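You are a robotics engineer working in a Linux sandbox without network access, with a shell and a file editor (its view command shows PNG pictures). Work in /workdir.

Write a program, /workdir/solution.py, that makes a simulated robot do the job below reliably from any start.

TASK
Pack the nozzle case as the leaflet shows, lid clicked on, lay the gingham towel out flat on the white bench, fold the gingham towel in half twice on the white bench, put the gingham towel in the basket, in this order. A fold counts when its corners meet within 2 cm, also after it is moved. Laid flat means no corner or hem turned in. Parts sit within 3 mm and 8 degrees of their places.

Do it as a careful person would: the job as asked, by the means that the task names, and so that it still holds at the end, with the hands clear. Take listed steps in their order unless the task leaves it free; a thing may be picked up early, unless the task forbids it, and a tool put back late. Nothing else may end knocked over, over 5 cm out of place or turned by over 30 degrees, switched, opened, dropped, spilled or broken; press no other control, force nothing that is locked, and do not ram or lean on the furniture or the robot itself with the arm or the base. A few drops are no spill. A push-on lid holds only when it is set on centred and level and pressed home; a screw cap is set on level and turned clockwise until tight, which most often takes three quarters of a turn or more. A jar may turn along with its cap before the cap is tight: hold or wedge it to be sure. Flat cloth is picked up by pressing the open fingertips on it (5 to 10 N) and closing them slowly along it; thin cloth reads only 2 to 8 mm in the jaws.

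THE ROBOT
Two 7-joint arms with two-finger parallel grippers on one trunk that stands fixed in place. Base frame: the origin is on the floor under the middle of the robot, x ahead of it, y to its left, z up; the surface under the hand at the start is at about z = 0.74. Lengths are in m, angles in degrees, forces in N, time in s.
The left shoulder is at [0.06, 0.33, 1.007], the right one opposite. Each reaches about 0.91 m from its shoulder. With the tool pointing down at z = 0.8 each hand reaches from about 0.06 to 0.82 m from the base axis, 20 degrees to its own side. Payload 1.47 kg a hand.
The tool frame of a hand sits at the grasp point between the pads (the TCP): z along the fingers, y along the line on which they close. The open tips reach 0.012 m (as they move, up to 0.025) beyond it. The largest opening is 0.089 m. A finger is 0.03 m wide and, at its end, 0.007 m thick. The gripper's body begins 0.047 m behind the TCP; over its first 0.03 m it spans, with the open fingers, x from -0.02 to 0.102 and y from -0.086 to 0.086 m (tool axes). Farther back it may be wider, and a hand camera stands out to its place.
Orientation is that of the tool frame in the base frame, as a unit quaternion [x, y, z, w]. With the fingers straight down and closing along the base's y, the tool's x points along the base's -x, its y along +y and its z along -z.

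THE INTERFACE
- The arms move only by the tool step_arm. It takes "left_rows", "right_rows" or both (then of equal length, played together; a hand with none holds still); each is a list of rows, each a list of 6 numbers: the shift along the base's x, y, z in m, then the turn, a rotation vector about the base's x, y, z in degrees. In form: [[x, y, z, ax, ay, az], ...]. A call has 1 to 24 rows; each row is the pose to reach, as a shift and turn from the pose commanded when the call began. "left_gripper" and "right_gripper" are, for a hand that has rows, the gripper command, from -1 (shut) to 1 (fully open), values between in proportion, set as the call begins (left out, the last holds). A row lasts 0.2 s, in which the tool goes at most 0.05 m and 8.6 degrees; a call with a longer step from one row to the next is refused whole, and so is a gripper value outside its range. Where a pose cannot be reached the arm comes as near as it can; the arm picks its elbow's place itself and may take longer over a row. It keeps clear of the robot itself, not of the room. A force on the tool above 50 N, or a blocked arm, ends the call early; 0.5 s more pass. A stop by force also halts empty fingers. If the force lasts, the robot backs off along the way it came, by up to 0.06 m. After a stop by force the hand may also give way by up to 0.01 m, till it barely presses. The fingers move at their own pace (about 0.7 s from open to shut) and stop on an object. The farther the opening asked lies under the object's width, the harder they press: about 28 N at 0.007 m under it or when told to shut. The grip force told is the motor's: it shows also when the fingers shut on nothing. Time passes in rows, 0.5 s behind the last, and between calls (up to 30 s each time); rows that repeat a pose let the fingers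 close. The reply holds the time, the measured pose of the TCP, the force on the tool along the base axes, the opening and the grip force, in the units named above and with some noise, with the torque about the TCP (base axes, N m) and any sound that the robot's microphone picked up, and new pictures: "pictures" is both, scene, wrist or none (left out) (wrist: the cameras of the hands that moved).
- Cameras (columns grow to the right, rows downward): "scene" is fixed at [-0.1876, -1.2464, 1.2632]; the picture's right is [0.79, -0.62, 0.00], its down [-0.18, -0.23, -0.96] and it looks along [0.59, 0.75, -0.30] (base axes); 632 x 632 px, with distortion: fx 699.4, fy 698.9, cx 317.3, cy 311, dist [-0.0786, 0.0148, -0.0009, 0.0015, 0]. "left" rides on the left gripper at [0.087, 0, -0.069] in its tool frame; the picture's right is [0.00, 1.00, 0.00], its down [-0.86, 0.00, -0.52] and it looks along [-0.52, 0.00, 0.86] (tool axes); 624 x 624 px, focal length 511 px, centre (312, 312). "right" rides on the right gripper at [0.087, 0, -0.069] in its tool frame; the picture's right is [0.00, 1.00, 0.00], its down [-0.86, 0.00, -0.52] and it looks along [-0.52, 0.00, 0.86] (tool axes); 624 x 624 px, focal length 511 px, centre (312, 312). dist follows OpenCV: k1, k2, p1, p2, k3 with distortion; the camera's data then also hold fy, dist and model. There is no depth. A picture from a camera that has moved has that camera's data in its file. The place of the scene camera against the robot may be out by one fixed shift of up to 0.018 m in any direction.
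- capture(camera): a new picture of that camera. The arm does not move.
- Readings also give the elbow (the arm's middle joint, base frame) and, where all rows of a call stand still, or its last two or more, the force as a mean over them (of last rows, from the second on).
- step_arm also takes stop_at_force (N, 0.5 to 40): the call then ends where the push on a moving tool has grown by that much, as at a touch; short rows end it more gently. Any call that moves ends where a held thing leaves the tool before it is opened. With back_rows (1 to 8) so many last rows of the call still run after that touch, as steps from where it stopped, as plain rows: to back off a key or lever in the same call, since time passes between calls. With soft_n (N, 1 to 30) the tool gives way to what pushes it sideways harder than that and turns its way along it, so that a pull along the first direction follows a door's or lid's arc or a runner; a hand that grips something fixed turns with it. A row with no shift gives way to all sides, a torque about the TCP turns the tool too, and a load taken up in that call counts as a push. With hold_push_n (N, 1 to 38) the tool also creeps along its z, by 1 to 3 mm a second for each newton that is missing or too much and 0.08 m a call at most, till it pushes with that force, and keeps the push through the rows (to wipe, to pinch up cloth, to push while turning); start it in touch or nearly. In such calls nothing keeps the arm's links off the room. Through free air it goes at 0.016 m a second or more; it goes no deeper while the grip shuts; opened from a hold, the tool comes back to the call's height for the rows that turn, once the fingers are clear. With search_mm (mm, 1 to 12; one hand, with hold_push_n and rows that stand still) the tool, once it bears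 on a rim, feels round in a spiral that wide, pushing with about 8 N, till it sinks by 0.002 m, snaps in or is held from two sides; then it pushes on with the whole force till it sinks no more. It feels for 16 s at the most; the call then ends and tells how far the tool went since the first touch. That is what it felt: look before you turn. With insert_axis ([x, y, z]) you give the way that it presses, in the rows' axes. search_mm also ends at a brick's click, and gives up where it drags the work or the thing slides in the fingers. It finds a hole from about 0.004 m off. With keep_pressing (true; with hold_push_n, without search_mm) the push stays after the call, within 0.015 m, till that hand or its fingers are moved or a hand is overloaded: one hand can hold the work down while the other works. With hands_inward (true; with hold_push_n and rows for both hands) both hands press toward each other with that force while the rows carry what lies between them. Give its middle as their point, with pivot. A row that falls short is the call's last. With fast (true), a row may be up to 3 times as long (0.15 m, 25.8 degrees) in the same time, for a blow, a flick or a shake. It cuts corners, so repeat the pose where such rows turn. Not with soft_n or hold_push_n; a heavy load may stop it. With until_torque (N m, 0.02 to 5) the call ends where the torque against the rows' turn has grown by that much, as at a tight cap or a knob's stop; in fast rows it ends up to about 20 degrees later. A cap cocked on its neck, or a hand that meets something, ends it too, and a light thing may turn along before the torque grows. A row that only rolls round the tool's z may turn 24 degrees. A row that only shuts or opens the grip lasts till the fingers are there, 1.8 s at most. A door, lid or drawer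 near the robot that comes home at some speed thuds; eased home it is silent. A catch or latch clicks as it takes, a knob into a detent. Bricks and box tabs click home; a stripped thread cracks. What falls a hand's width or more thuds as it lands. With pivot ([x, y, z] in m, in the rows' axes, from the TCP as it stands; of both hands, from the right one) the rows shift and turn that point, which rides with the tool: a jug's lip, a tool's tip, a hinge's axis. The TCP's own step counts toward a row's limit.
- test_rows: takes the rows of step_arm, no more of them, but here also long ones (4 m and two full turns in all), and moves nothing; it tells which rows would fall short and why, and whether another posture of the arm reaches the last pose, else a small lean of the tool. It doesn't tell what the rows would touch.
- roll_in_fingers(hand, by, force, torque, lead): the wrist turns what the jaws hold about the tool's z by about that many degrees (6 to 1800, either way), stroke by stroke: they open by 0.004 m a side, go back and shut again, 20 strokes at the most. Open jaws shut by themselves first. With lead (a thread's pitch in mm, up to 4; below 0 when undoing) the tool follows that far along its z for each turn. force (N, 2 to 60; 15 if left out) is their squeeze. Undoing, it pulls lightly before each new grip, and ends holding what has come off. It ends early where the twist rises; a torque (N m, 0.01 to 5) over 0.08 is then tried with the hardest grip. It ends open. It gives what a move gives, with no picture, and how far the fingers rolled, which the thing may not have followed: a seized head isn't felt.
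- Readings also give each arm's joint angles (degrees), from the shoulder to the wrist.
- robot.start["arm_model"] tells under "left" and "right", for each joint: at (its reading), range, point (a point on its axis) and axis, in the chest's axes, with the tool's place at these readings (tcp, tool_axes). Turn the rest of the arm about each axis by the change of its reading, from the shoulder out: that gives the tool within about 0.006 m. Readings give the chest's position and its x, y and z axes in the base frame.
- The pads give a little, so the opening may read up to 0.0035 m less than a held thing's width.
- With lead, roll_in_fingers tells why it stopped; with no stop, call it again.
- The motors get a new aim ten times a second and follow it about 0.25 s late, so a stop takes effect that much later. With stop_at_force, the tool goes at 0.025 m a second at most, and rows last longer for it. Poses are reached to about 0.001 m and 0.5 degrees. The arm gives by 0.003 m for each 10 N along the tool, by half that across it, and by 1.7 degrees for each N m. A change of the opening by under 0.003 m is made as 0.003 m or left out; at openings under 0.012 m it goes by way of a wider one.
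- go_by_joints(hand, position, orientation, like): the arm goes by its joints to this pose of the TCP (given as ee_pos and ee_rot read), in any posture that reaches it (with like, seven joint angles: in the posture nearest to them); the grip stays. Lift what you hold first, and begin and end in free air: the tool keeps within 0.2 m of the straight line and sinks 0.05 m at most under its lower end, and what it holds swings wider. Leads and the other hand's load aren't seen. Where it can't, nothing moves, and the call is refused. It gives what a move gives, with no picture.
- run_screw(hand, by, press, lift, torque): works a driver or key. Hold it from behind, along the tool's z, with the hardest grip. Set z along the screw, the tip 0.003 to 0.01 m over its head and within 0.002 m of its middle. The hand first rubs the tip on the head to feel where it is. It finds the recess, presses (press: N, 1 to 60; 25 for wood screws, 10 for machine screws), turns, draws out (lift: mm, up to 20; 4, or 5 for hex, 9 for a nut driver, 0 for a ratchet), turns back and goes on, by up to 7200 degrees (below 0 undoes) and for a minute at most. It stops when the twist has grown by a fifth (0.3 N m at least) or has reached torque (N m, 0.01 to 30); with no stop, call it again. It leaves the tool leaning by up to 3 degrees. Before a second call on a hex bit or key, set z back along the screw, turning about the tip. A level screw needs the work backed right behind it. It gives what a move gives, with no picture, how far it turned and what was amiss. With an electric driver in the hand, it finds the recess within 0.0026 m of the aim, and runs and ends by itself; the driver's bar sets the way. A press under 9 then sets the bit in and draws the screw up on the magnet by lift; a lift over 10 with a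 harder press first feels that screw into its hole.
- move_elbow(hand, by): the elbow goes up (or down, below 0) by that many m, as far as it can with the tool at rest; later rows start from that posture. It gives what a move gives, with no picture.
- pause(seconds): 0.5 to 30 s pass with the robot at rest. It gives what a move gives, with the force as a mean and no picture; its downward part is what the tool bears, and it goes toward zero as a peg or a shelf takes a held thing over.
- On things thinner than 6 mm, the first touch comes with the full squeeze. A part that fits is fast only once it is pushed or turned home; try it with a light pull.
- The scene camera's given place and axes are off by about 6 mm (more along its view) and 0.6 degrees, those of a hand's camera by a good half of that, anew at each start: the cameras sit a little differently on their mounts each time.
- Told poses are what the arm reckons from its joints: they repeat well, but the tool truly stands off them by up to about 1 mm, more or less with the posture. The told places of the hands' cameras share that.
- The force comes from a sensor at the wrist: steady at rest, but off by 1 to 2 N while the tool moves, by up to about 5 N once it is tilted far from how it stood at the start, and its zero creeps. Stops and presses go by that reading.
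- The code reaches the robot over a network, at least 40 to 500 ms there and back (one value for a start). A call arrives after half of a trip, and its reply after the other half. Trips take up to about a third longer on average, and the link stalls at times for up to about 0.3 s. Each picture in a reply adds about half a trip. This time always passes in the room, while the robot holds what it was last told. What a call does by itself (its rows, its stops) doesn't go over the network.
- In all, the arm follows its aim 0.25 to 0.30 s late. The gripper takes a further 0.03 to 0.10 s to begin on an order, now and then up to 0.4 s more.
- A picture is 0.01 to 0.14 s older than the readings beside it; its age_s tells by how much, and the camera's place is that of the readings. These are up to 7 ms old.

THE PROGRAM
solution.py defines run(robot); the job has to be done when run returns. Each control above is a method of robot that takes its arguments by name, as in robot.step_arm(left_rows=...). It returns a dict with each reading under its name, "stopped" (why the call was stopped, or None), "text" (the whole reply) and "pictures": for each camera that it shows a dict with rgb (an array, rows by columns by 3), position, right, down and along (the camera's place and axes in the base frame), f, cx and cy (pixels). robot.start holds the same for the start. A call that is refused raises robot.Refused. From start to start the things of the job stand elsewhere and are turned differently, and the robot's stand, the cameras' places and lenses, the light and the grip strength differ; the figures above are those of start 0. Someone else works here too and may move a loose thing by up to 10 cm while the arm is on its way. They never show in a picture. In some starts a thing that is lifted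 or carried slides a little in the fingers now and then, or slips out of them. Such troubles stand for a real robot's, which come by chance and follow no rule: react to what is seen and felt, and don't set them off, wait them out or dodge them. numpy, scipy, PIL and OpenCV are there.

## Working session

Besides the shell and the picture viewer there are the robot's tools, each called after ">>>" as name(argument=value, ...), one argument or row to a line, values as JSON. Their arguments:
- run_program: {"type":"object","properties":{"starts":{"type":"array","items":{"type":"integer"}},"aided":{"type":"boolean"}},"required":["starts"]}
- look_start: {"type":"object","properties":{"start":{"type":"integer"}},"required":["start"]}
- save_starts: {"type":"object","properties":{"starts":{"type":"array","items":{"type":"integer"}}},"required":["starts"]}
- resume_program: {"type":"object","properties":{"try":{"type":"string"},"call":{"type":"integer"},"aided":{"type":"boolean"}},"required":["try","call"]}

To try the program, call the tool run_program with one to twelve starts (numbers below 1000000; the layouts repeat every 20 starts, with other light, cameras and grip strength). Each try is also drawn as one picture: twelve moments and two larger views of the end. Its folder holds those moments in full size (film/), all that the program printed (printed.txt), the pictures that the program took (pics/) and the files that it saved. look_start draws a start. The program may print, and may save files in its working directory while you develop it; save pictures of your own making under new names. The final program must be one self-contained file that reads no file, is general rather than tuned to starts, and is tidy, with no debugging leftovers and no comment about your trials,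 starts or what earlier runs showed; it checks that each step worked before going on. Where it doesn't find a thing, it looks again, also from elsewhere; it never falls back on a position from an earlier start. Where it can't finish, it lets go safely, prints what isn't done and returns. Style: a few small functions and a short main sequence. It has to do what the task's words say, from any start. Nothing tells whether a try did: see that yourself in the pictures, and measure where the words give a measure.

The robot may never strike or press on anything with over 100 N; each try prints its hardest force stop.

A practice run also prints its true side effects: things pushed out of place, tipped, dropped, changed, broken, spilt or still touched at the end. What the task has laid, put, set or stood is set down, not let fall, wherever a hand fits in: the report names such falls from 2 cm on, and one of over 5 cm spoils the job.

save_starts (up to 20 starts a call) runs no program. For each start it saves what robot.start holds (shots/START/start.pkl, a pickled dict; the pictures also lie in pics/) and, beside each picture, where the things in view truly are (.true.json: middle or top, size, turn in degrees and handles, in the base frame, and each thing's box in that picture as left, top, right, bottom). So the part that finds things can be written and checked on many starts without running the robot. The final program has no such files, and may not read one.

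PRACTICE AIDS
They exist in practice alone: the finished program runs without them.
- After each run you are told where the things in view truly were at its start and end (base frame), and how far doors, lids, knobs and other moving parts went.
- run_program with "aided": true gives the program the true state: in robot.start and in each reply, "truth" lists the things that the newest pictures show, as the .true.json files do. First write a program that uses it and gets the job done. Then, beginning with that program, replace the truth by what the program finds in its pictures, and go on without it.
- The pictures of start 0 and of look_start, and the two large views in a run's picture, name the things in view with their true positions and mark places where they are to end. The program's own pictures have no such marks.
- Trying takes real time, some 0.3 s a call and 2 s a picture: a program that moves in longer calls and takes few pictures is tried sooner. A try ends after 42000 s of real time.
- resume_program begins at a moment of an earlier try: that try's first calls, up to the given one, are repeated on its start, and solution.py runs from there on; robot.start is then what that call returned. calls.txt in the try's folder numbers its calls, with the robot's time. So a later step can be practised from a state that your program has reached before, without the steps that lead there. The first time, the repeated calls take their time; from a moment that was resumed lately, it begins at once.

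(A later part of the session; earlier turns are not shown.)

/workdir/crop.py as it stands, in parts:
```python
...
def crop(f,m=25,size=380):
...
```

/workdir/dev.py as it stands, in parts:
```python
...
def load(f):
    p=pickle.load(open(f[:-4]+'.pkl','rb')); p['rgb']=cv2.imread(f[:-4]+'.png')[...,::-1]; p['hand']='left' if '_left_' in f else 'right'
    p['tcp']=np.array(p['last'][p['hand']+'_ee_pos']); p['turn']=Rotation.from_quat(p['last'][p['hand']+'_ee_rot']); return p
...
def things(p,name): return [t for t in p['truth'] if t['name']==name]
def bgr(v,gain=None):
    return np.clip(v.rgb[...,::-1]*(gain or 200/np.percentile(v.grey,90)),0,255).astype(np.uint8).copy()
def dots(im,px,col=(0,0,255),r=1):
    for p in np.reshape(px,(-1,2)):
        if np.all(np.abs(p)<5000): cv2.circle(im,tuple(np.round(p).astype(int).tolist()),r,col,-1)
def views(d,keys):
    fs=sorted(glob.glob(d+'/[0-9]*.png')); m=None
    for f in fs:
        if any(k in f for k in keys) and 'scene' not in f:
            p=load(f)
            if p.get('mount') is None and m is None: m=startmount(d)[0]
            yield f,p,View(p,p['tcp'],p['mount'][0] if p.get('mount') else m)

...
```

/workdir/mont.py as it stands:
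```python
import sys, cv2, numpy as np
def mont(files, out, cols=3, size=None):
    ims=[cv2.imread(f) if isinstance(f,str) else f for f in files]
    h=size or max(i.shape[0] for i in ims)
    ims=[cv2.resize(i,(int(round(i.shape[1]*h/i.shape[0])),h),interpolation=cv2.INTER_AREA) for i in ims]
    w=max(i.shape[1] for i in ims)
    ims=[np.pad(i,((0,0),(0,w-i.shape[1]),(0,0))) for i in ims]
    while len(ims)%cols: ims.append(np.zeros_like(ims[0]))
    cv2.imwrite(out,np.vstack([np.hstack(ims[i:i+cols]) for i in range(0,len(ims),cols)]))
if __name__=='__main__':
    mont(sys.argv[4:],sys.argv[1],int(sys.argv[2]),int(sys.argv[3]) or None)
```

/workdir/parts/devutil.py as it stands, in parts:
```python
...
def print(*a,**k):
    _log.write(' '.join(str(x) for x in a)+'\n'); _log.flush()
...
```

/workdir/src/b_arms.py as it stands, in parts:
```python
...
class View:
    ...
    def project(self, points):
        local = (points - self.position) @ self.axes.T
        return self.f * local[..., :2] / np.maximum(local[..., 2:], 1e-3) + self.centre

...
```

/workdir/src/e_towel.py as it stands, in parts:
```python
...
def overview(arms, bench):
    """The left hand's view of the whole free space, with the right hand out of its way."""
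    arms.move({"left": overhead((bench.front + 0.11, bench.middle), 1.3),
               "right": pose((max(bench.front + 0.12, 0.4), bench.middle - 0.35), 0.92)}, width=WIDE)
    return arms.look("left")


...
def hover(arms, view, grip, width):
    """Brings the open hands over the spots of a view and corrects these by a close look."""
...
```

```bash
cd /workdir && python3 sumcloth.py 014; d=runs/014_start417; python3 mont.py v/a.png 4 480 $d/002_left_overview.png $d/005_scene_taut.png $d/006_left_overview.png $d/009_scene_taut.png $d/010_left_overview.png $d/011_left_overview.png $d/014_scene_pinched1.png $d/015_left_overview.png $d/019_scene_hang2.png $d/020_left_overview.png $d/024_scene_lifted.png $d/027_left_to_basket.png
```

```text
412 (-9,-5|0.71) (1,-4|0.62) s1.5/4.8 g370 
   spread0 [410 299 413 310] [101 101 139 90] 0.929 T[412 244 421 312] z30 s7.8/5.9 STOP:(left hand): the held thing left the tool; the comma SETBACK stopped in row 3 (left hand): the held thing left th END max504 z85
413 (-9,-4|0.69) (-12,7|0.60) s1.6/1.2 g459 
   spread0 [9 356 190 305] [92 73 97 140] 0.313 T[364 159 186 299] z51 SETBACK a pose was out of reach END max364 z51
414 (-7,-2|0.70) (4,-3|0.59) s1.7/3.6 g372 
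   spread0 [469 261 414 282] [90 97 129 76] 0.828 T[395 225 472 266] z40 s2.4/2.4 g446 
   spread1 [463 307 474 310] [97 88 92 81] 0.983 T[472 310 458 307] z18 s0.0/1.9 SETBACK missed the towel END max563 z18
415 (-6,-6|0.70) (-12,6|0.63) s1.5/0.0 SETBACK missed the towel END max304 z71
416 (-12,-5|0.70) (-12,3|0.58) s1.7/4.0 g370 
   spread0 [426 305 456 310] [99 104 95 90] 0.946 T[388 302 459 312] z23 
   wiped0 [426 311 441 313] [101 101 101 90] 0.917 T[387 296 445 314] z26 s2.7/0.0 SETBACK missed the towel END max523 z26
417 (-8,-3|0.69) (2,-4|0.58) s1.6/4.0 g370 
   spread0 [453 262 406 312] [88 98 97 83] 0.859 T[412 257 457 309] z30 s2.4/2.4 g451 
   spread1 [475 292 472 310] [90 115 97 88] 0.994 T[471 308 473 307] z14 
   wiped1 [468 314 458 315] [90 95 88 88] 0.992 T[459 314 470 312] z14 s2.8/2.8 d[19 21 -15 -18] 
   fold1 [483 148 470 143] [72 83 99 99] 0.482 T[-16, 7, -13][-14, -3, 1] z31 s4.4/3.2 d[-17 19 18 -17] 
   fold2 [146 203 187 227] [117 95 106 88] 0.267 T[[10 12] [4 3] [-18 -25] [4 10]] max46 z28 s10.0 END max98 z45
418 (-9,-6|0.69) (2,-7|0.59) s1.6/6.4 g371 
   spread0 [417 301 466 311] [92 103 101 90] 0.952 T[420 309 470 312] z25 
   wiped0 [471 298 463 313] [95 90 99 90] 0.981 T[475 304 465 316] z12 s3.2/2.8 g450 
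   spread1 [471 275 467 301] [95 90 125 92] 0.976 T[467 265 459 307] z17 s2.8/2.3 g445 
   spread2 [468 289 470 305] [97 81 101 90] 0.972 T[460 295 475 307] z25 
   wiped2 [472 307 462 310] [99 88 97 90] 0.987 T[470 312 465 313] z7 s0.0/2.3 SETBACK missed the towel END max563 z13
419 (-8,-6|0.71) (4,-9|0.60) s1.7/2.0 g371 
   spread0 [430 282 459 310] [99 108 140 88] 0.950 T[432 279 451 309] z25 s8.7/2.5 g418 
   spread1 [463 289 455 314] [92 119 108 85] 0.968 T[455 282 464 310] z17 
   wiped1 [464 302 457 315] [97 113 97 83] 0.979 T[456 300 466 310] z17 s2.5/6.4 g442 
   spread2 [460 307 468 310] [97 117 97 88] 0.993 T[467 305 465 305] z17 
   wiped2 [474 302 465 317] [95 97 99 88] 0.995 T[464 308 474 312] z17 s0.0/0.8 SETBACK missed the towel END max557 z17
420 (-7,0|0.70) (7,1|0.60) s1.6/2.3 g372 
   spread0 [450 271 436 310] [88 139 75 77] 0.861 T[428 274 423 307] z34 s2.9/2.9 g434 
   spread1 [472 266 468 309] [81 134 86 83] 0.902 T[465 290 429 308] z25 s2.3/2.9 g452 
   spread2 [470 259 465 313] [88 134 85 83] 0.906 T[461 290 434 312] z18 s7.5/0.0 SETBACK missed the towel END max561 z18
421 (-9,-4|0.70) (2,-6|0.60) s1.5/0.0 SETBACK missed the towel END max305 z72
422 (-7,-5|0.69) (-9,3|0.66) s1.6/0.6 SETBACK missed the towel END max304 z71
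423 (-10,-2|0.68) (3,-2|0.58) s1.2/2.4 STOP:(left hand): the held thing left the tool; the comma SETBACK stopped in row 9 (left hand): the held thing left th END max349 z365
```

View /workdir/v/a.png

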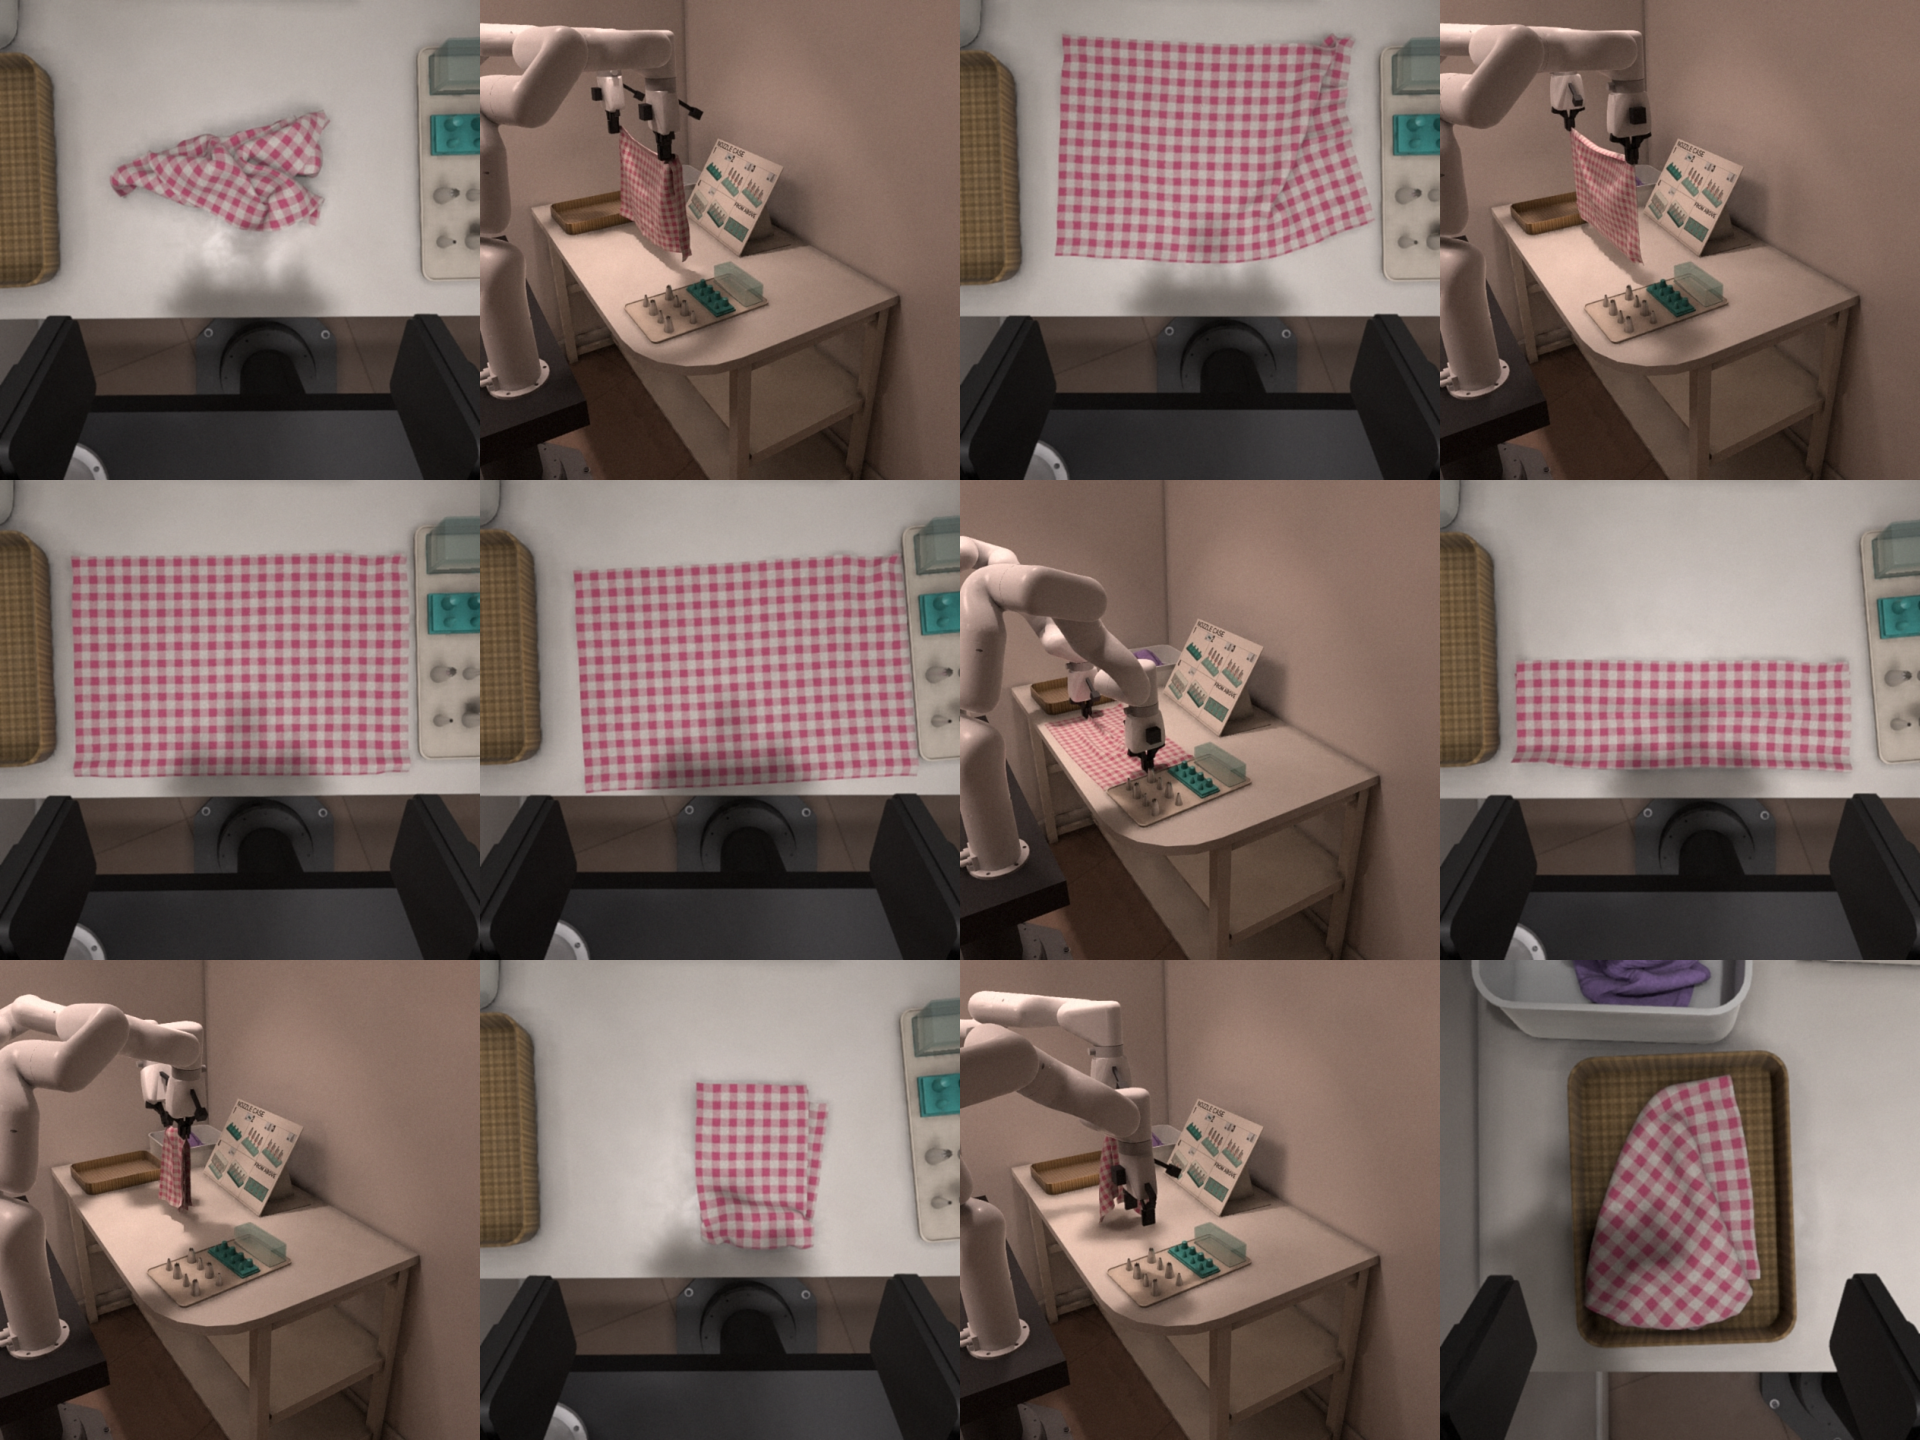

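```bash
cd /workdir && cat crop.py; d=runs/014_start417; python3 - <<'E'
import cv2,numpy as np
from mont import mont
d='runs/014_start417/'
def c(f,box=None):
    im=cv2.imread(d+f)
    if box: im=im[box[1]:box[3],box[0]:box[2]]
    im=np.clip(im*(215/np.percentile(im,97)),0,255).astype(np.uint8)
    return cv2.resize(im,(600,600),interpolation=cv2.INTER_CUBIC)
mont([c('016_right_hover.png'),c('017_left_hover.png'),c('018_scene_pinched2.png',(130,220,330,420)),c('019_scene_hang2.png',(130,180,330,380)),c('022_left_hover.png'),c('023_scene_lip.png',(100,220,300,420))],'v/a.png',3)
E
grep -n "TRUE towel\|STATE\|SCENE" $d/log.txt | cut -c1-190 | tail -22
```

```text
import cv2,pickle,numpy as np,glob
def crop(f,m=25,size=380):
    p=pickle.load(open(f[:-4]+'.pkl','rb')); im=cv2.imread(f)
    b=im.astype(float); r=(b[...,2]-b[...,1])/(b.sum(2)+30)
    k=cv2.morphologyEx(((r>0.09)&(b[...,0]>b[...,1]*0.95)).astype(np.uint8),cv2.MORPH_CLOSE,np.ones((9,9)))
    n,l,st,_=cv2.connectedComponentsWithStats(k)
    if n<2: return np.zeros((size,size,3),np.uint8)
    x,y,w,h,_=st[1+np.argmax(st[1:,4])]; s=max(w,h)+2*m
    out=cv2.getRectSubPix(im,(int(s),int(s)),(x+w/2,y+h/2))
    out=np.clip(out*(200/np.percentile(out,97)),0,255).astype(np.uint8)
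    return cv2.resize(out,(size,size),interpolation=cv2.INTER_CUBIC)
72:     TRUE towel [[0.327, 0.31, 0.741], [0.329, -0.163, 0.741], [0.637, -0.165, 0.741], [0.634, 0.306, 0.754]] top 0.754 open 1.0
73:STATE spread1 [475, 292, 472, 310] [90, 115, 97, 88] 0.994
90:     TRUE towel [[0.3, 0.272, 0.741], [0.323, -0.198, 0.741], [0.637, -0.176, 0.741], [0.612, 0.283, 0.754]] top 0.754 open 0.99
91:STATE wiped1 [468, 314, 458, 315] [90, 95, 88, 88] 0.992
102:SCENE 014_scene_pinched1
103:     TRUE towel [[0.319, 0.278, 0.741], [0.344, -0.197, 0.741], [0.622, -0.177, 0.741], [0.594, 0.286, 0.754]] top 0.757 open 0.91
117:     TRUE towel [[0.474, 0.313, 0.741], [0.476, -0.163, 0.743], [0.49, -0.16, 0.742], [0.49, 0.306, 0.754]] top 0.771 open 0.49
118:STATE fold1 [483, 148, 470, 143] [72, 83, 99, 99] 0.482
130:SCENE 018_scene_pinched2
131:     TRUE towel [[0.461, 0.296, 0.742], [0.478, -0.144, 0.742], [0.493, -0.142, 0.741], [0.476, 0.289, 0.755]] top 0.767 open 0.46
133:SCENE 019_scene_hang2
134:     TRUE towel [[0.553, -0.022, 0.786], [0.528, -0.034, 0.788], [0.509, -0.055, 0.799], [0.572, -0.029, 0.795]] top 1.028 open 0.06
142:     TRUE towel [[0.568, -0.039, 0.743], [0.562, -0.048, 0.741], [0.541, -0.076, 0.747], [0.563, -0.041, 0.76]] top 0.768 open 0.27
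143:STATE fold2 [146, 203, 187, 227] [117, 95, 106, 88] 0.267
150:SCENE 023_scene_lip
155:SCENE 024_scene_lifted
156:     TRUE towel [[0.546, -0.047, 0.762], [0.422, 0.053, 0.741], [0.445, -0.064, 0.849], [0.499, -0.046, 0.854]] top 1.08 open 0.11
158:SCENE 025_scene_rim
159:     TRUE towel [[0.388, 0.404, 0.746], [0.373, 0.463, 0.755], [0.305, 0.369, 0.781], [0.358, 0.407, 0.79]] top 1.01 open 0.12
161:SCENE 026_scene_in
162:     TRUE towel [[0.398, 0.413, 0.746], [0.379, 0.462, 0.747], [0.408, 0.366, 0.746], [0.415, 0.408, 0.752]] top 0.788 open 0.28
167:     TRUE towel [[0.398, 0.413, 0.746], [0.379, 0.46, 0.747], [0.407, 0.366, 0.746], [0.414, 0.408, 0.752]] top 0.785 open 0.29
```

View /workdir/v/a.png

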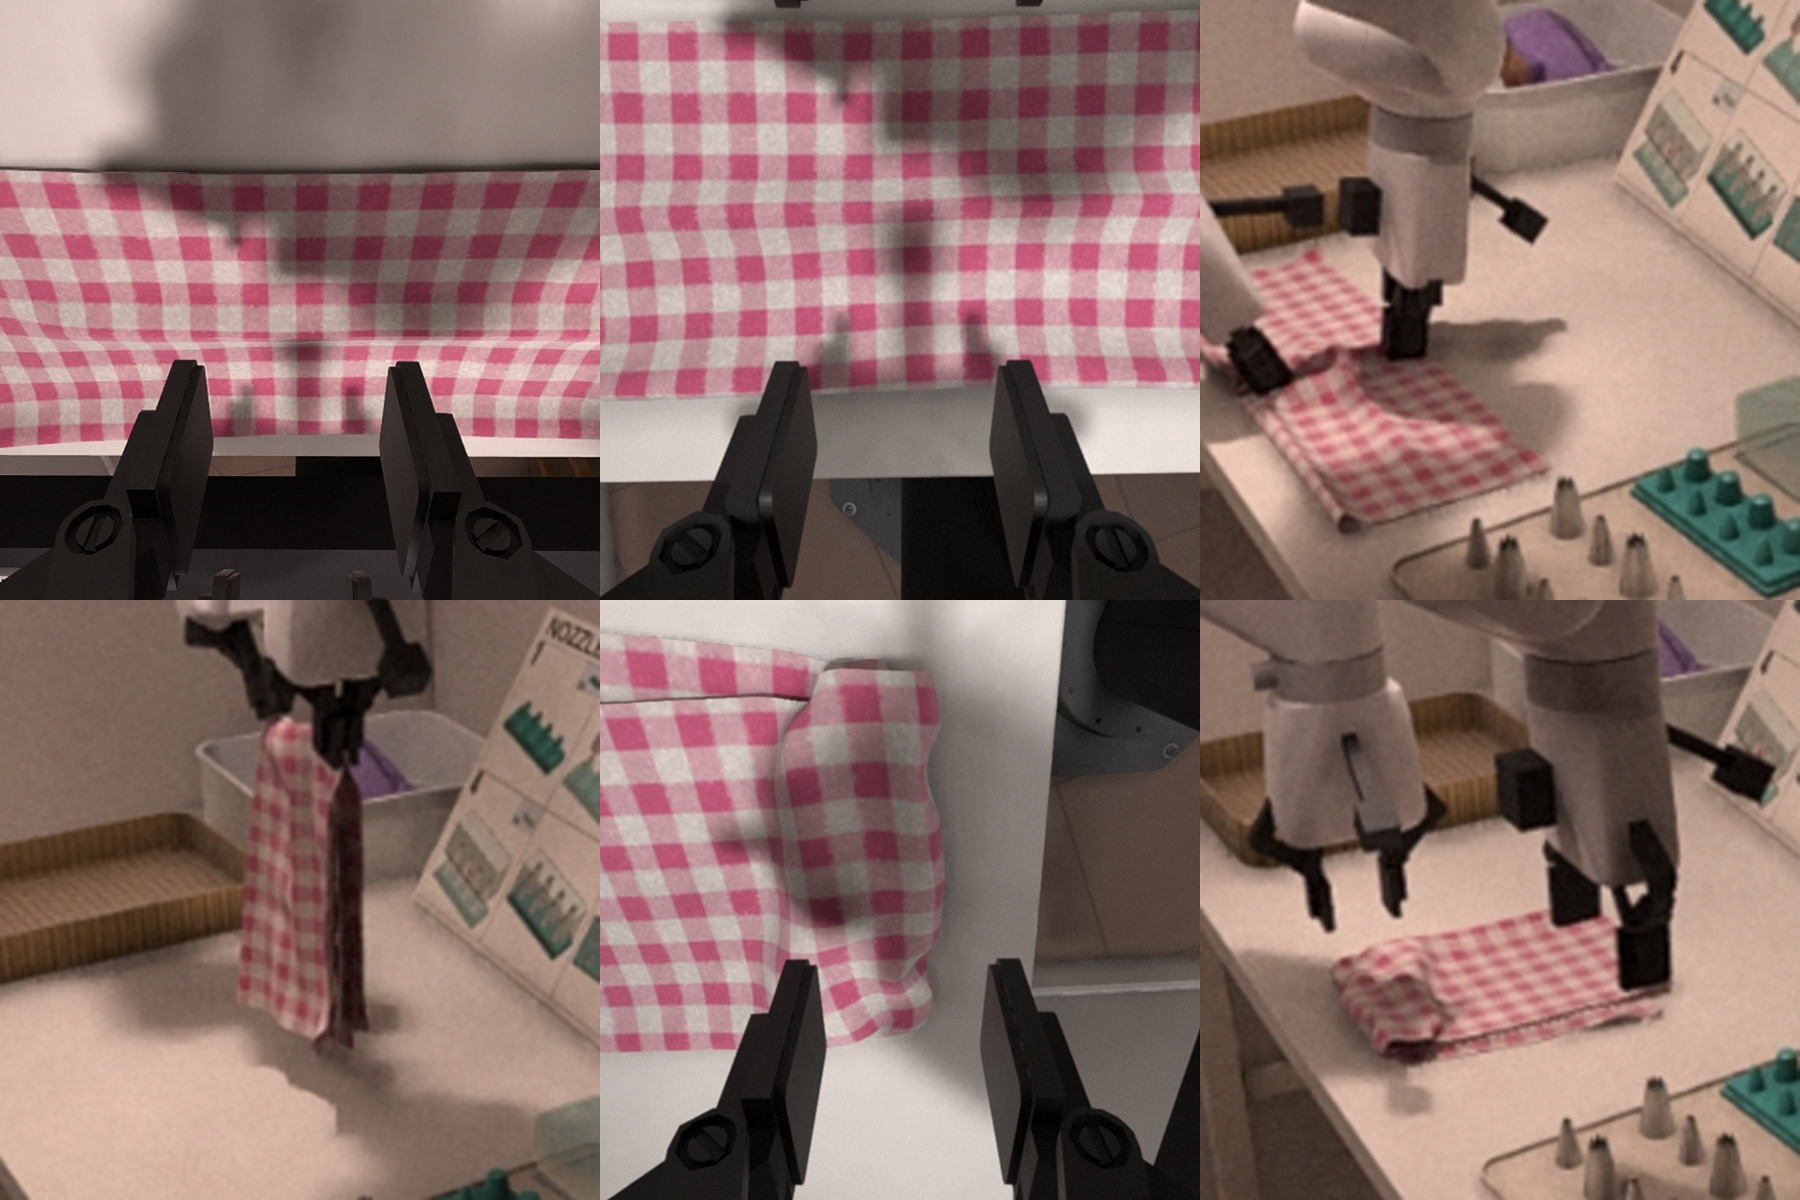

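```bash
cd /workdir && python3 - <<'E'
from dev import *
ims=[]
for d in ('runs/014_start417','runs/014_start418'):
    L=list(views(d,['hover']))[:2]
    for f,p,v in L:
        im=bgr(v); T=things(p,'gingham towel')
        if T: dots(im,v.project(np.array(T[0]['own_corners'])),(255,0,0),4); print(T[0]['own_corners'],p['tcp'])
        ims.append(im)
    f=sorted(glob.glob(d+'/*taut.png'))[0]; im=cv2.imread(f)[120:380,120:380]; ims.append(np.clip(im*(215/np.percentile(im,97)),0,255).astype(np.uint8))
    print(things(pickle.load(open(f[:-4]+'.pkl','rb')),'gingham towel')[0])
mont(ims,'v/a.png',3,600)
E
sed -n 14,40p runs/014_start417/log.txt | cut -c1-260
```

```text
[[0.491, 0.097, 0.741], [0.573, -0.05, 0.745], [0.424, -0.032, 0.741], [0.467, 0.243, 0.761]] [0.47 0.24 0.85]
[[0.491, 0.097, 0.741], [0.573, -0.05, 0.745], [0.424, -0.032, 0.741], [0.467, 0.243, 0.761]] [ 0.43 -0.03  0.85]
{'name': 'gingham towel', 'centre': [0.541, 0.053, 0.947], 'corners': [[0.579, -0.119, 0.812], [0.528, 0.282, 0.848], [0.518, 0.282, 0.803], [0.527, -0.138, 1.032]], 'top_z': 1.108, 'own_corners': [[0.518, 0.282, 0.803], [0.541, -0.135, 0.799], [0.512, -0.114, 1.075], [0.519, 0.262, 1.099]], 'lies_open': 0.1}
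[[0.391, 0.147, 0.741], [0.473, 0.0, 0.745], [0.324, 0.018, 0.741], [0.367, 0.293, 0.761]] [0.37 0.29 0.85]
[[0.391, 0.147, 0.741], [0.473, 0.0, 0.745], [0.324, 0.018, 0.741], [0.367, 0.293, 0.761]] [0.33 0.03 0.85]
{'name': 'gingham towel', 'centre': [0.448, 0.111, 0.951], 'corners': [[0.478, -0.069, 0.818], [0.442, 0.338, 0.853], [0.433, 0.337, 0.808], [0.435, -0.093, 0.992]], 'top_z': 1.11, 'own_corners': [[0.433, 0.337, 0.808], [0.44, -0.085, 0.806], [0.413, -0.053, 1.078], [0.42, 0.319, 1.104]], 'lies_open': 0.14}
     TRUE towel [[0.491, 0.097, 0.741], [0.573, -0.05, 0.745], [0.424, -0.032, 0.741], [0.467, 0.243, 0.761]] top 0.811 open 0.21
  > free_bench () = (0.2972 0.0763)
BENCH Bench(front=np.float64(0.29719610566224663), middle=np.float64(0.07629486526101203))
    8.5 l[0.3677, 0.0769, 1.1961]y180 F[0.1, 0.5, -0.2] o88.8 e[-0.08, 0.33, 1.27] r[0.4172, -0.2738, 0.9195]y180 F[-0.2, -0.7, 0.0] o88.8 e[0.03, -0.38, 1.3] w0.089  
LOOK 002_left_overview t= 9.2 real=36 mountq 0.94
STATE start [280, 158, 315, 32] [94, 92, 79, 107] 0.211
    11.7 l[0.4697, 0.2358, 0.8499]y180 F[0.3, -0.3, 0.5] o39.6 e[0.12, 0.32, 1.3] r[0.4318, -0.0251, 0.8495]y180 F[0.2, -0.2, -0.1] o40.4 e[0.14, -0.25, 1.28] w0.040  
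LOOK 003_left_hover t= 12.5 real=49 mountq 0.94
  > shift_seen (  [0.4688 0.2359]) = ([-0.008 -0.003] 0.6895047)
LOOK 004_right_hover t= 13.4 real=53 mountq 0.78
  > shift_seen (  [ 0.4318 -0.0261]) = ([ 0.002 -0.004] 0.58389556)
    14.6 l[0.4602, 0.2322, 0.7689]y180 F[0.0, 0.1, -0.8] o39.6 e[0.17, 0.31, 1.28] r[0.4317, -0.0264, 0.7702]y180 F[0.2, 0.0, -0.1] o40.4 e[0.17, -0.22, 1.26]   
    15.8 l[0.4607, 0.232, 0.7642]y180 F[-2.5, 0.6, 6.7] o40.0 e[0.17, 0.31, 1.28] r[0.4324, -0.0248, 0.7654]y180 F[-1.2, -0.2, 5.7] o40.8 e[0.17, -0.22, 1.26]  {'hold_push_n': 6} 
    17.0 l[0.4612, 0.2331, 0.765]y180 F[-1.1, 0.1, 6.9] o28.8 e[0.17, 0.31, 1.28] r[0.4324, -0.0244, 0.767]y180 F[-0.5, -0.2, 7.1] o28.0 e[0.17, -0.22, 1.26] w0.028 {'hold_push_n': 6} 
    18.9 l[0.4607, 0.2329, 0.7653]y180 F[0.2, -0.3, 5.0] o15.6 e[0.17, 0.31, 1.28] r[0.4326, -0.024, 0.7672]y180 F[-0.1, 1.3, 6.0] o15.2 e[0.17, -0.22, 1.26] w0.016 {'hold_push_n': 6} 
    24.7 l[0.461, 0.2327, 0.7647]y180 F[-1.1, 0.9, 6.2] o1.6 e[0.17, 0.31, 1.28] r[0.4329, -0.0255, 0.7667]y180 F[-0.2, 0.3, 5.3] o4.0 e[0.17, -0.22, 1.26] w0.000 {'hold_push_n': 6} 
    27.1 l[0.5167, 0.1965, 1.1077]y180 F[0.2, -0.2, -0.6] o1.6 e[0.11, 0.31, 1.3] r[0.5157, -0.0451, 1.1055]y180 F[0.3, 0.1, -0.6] o2.0 e[0.16, -0.26, 1.28]   
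    28.2 l[0.5167, 0.1968, 1.1081]y180 F[0.2, -0.2, -0.3] o1.6 e[0.11, 0.31, 1.3] r[0.5154, -0.0448, 1.106]y180 F[-0.1, 0.0, -0.2] o2.0 e[0.16, -0.26, 1.28]   
    32.0 l[0.5171, 0.2645, 1.1091]y180 F[0.1, -2.8, -0.2] o1.6 e[0.1, 0.32, 1.3] r[0.5162, -0.1131, 1.1083]y180 F[0.1, 2.1, -0.1] o2.4 e[0.13, -0.29, 1.29]  {'stop_at_force': 3} STOP stopped in row 8 (left hand): the force on the tool changed by as much as was
    33.2 l[0.5172, 0.2647, 1.1091]y180 F[0.1, -2.6, 0.2] o1.6 e[0.1, 0.32, 1.3] r[0.5172, -0.113, 1.1087]y180 F[0.2, 2.2, -0.1] o2.4 e[0.14, -0.29, 1.29]   
    34.0 l[0.517, 0.2623, 1.1088]y180 F[0.0, -0.4, -0.1] o1.6 e[0.1, 0.32, 1.3] r[0.517, -0.1095, 1.1092]y180 F[0.1, 0.0, -0.1] o2.0 e[0.14, -0.29, 1.29]   
    35.1 l[0.517, 0.2618, 1.1088]y180 F[-0.2, -0.1, -0.2] o1.6 e[0.1, 0.32, 1.3] r[0.5169, -0.1092, 1.1092]y180 F[0.1, 0.0, -0.1] o2.0 e[0.14, -0.29, 1.29]   
GAP 370
SCENE 005_scene_taut
     TRUE towel [[0.518, 0.282, 0.803], [0.541, -0.135, 0.799], [0.512, -0.114, 1.075], [0.519, 0.262, 1.099]] top 1.108 open 0.1
    37.6 l[0.3176, 0.2609, 1.0995]y181 F[0.0, -0.1, -0.4] o1.6 e[-0.09, 0.33, 1.26] r[0.3171, -0.1082, 1.099]y180 F[0.1, 0.1, -0.1] o2.0 e[0.0, -0.39, 1.29]   
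    41.1 l[0.6373, 0.2612, 0.7729]y180 F[0.3, -0.2, -0.1] o1.6 e[0.27, 0.32, 1.21] r[0.6372, -0.1087, 0.7731]y180 F[0.3, 0.0, 0.6] o2.0 e[0.27, -0.22, 1.19]   
```

View /workdir/v/a.png

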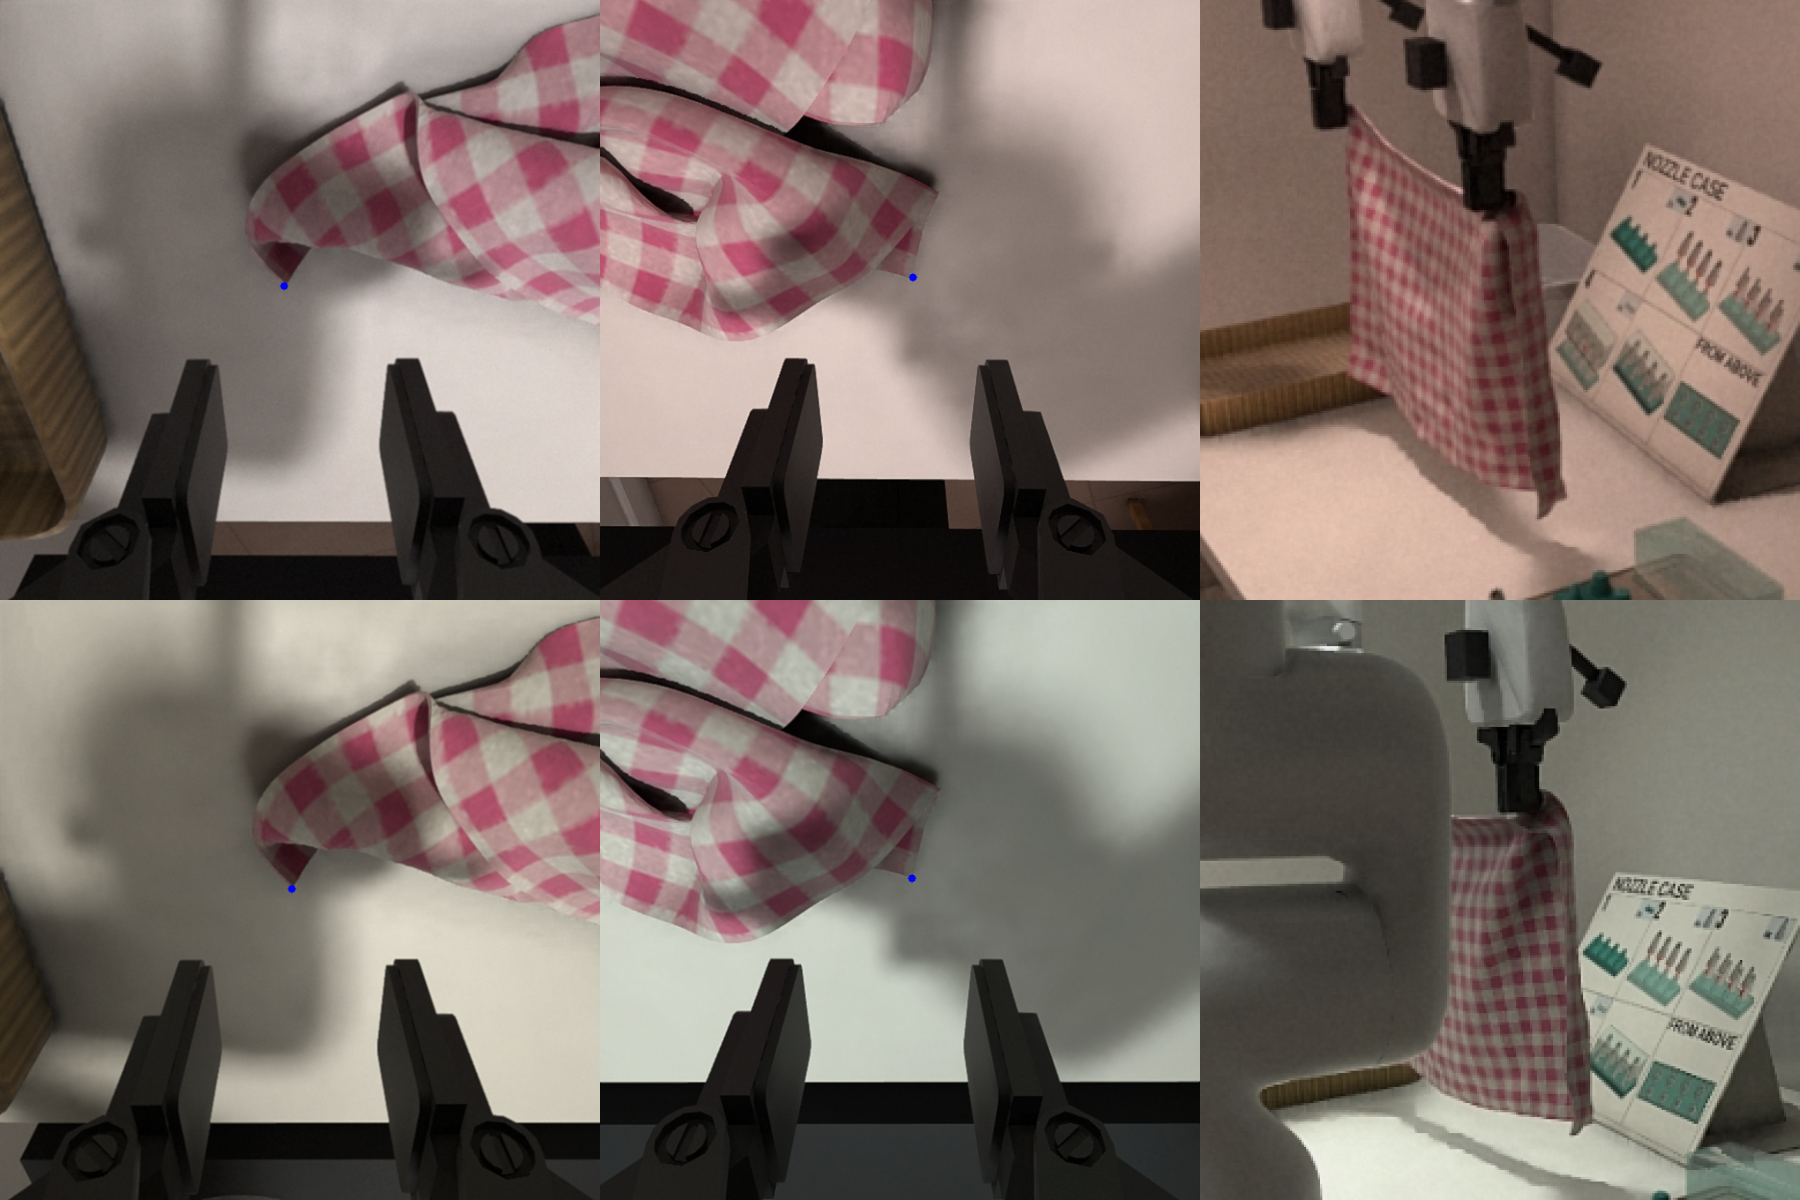

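```bash
cd /workdir && python3 - <<'E'
from dev import *
from crop import crop
ims=[]
for s in (412,414,416,418,419,420):
    d=f'runs/014_start{s}'
    fs=sorted(glob.glob(d+'/*overview.png')); h=sorted(glob.glob(d+'/*hover.png'))[0]
    for f in fs:
        if f>h:
            im=crop(f,20,380); cv2.putText(im,f'{s} {os.path.basename(f)[:3]}',(5,20),0,0.6,(255,0,0),2); ims.append(im)
mont(ims,'v/a.png',5,380)
E
```

```text
(no output)
```

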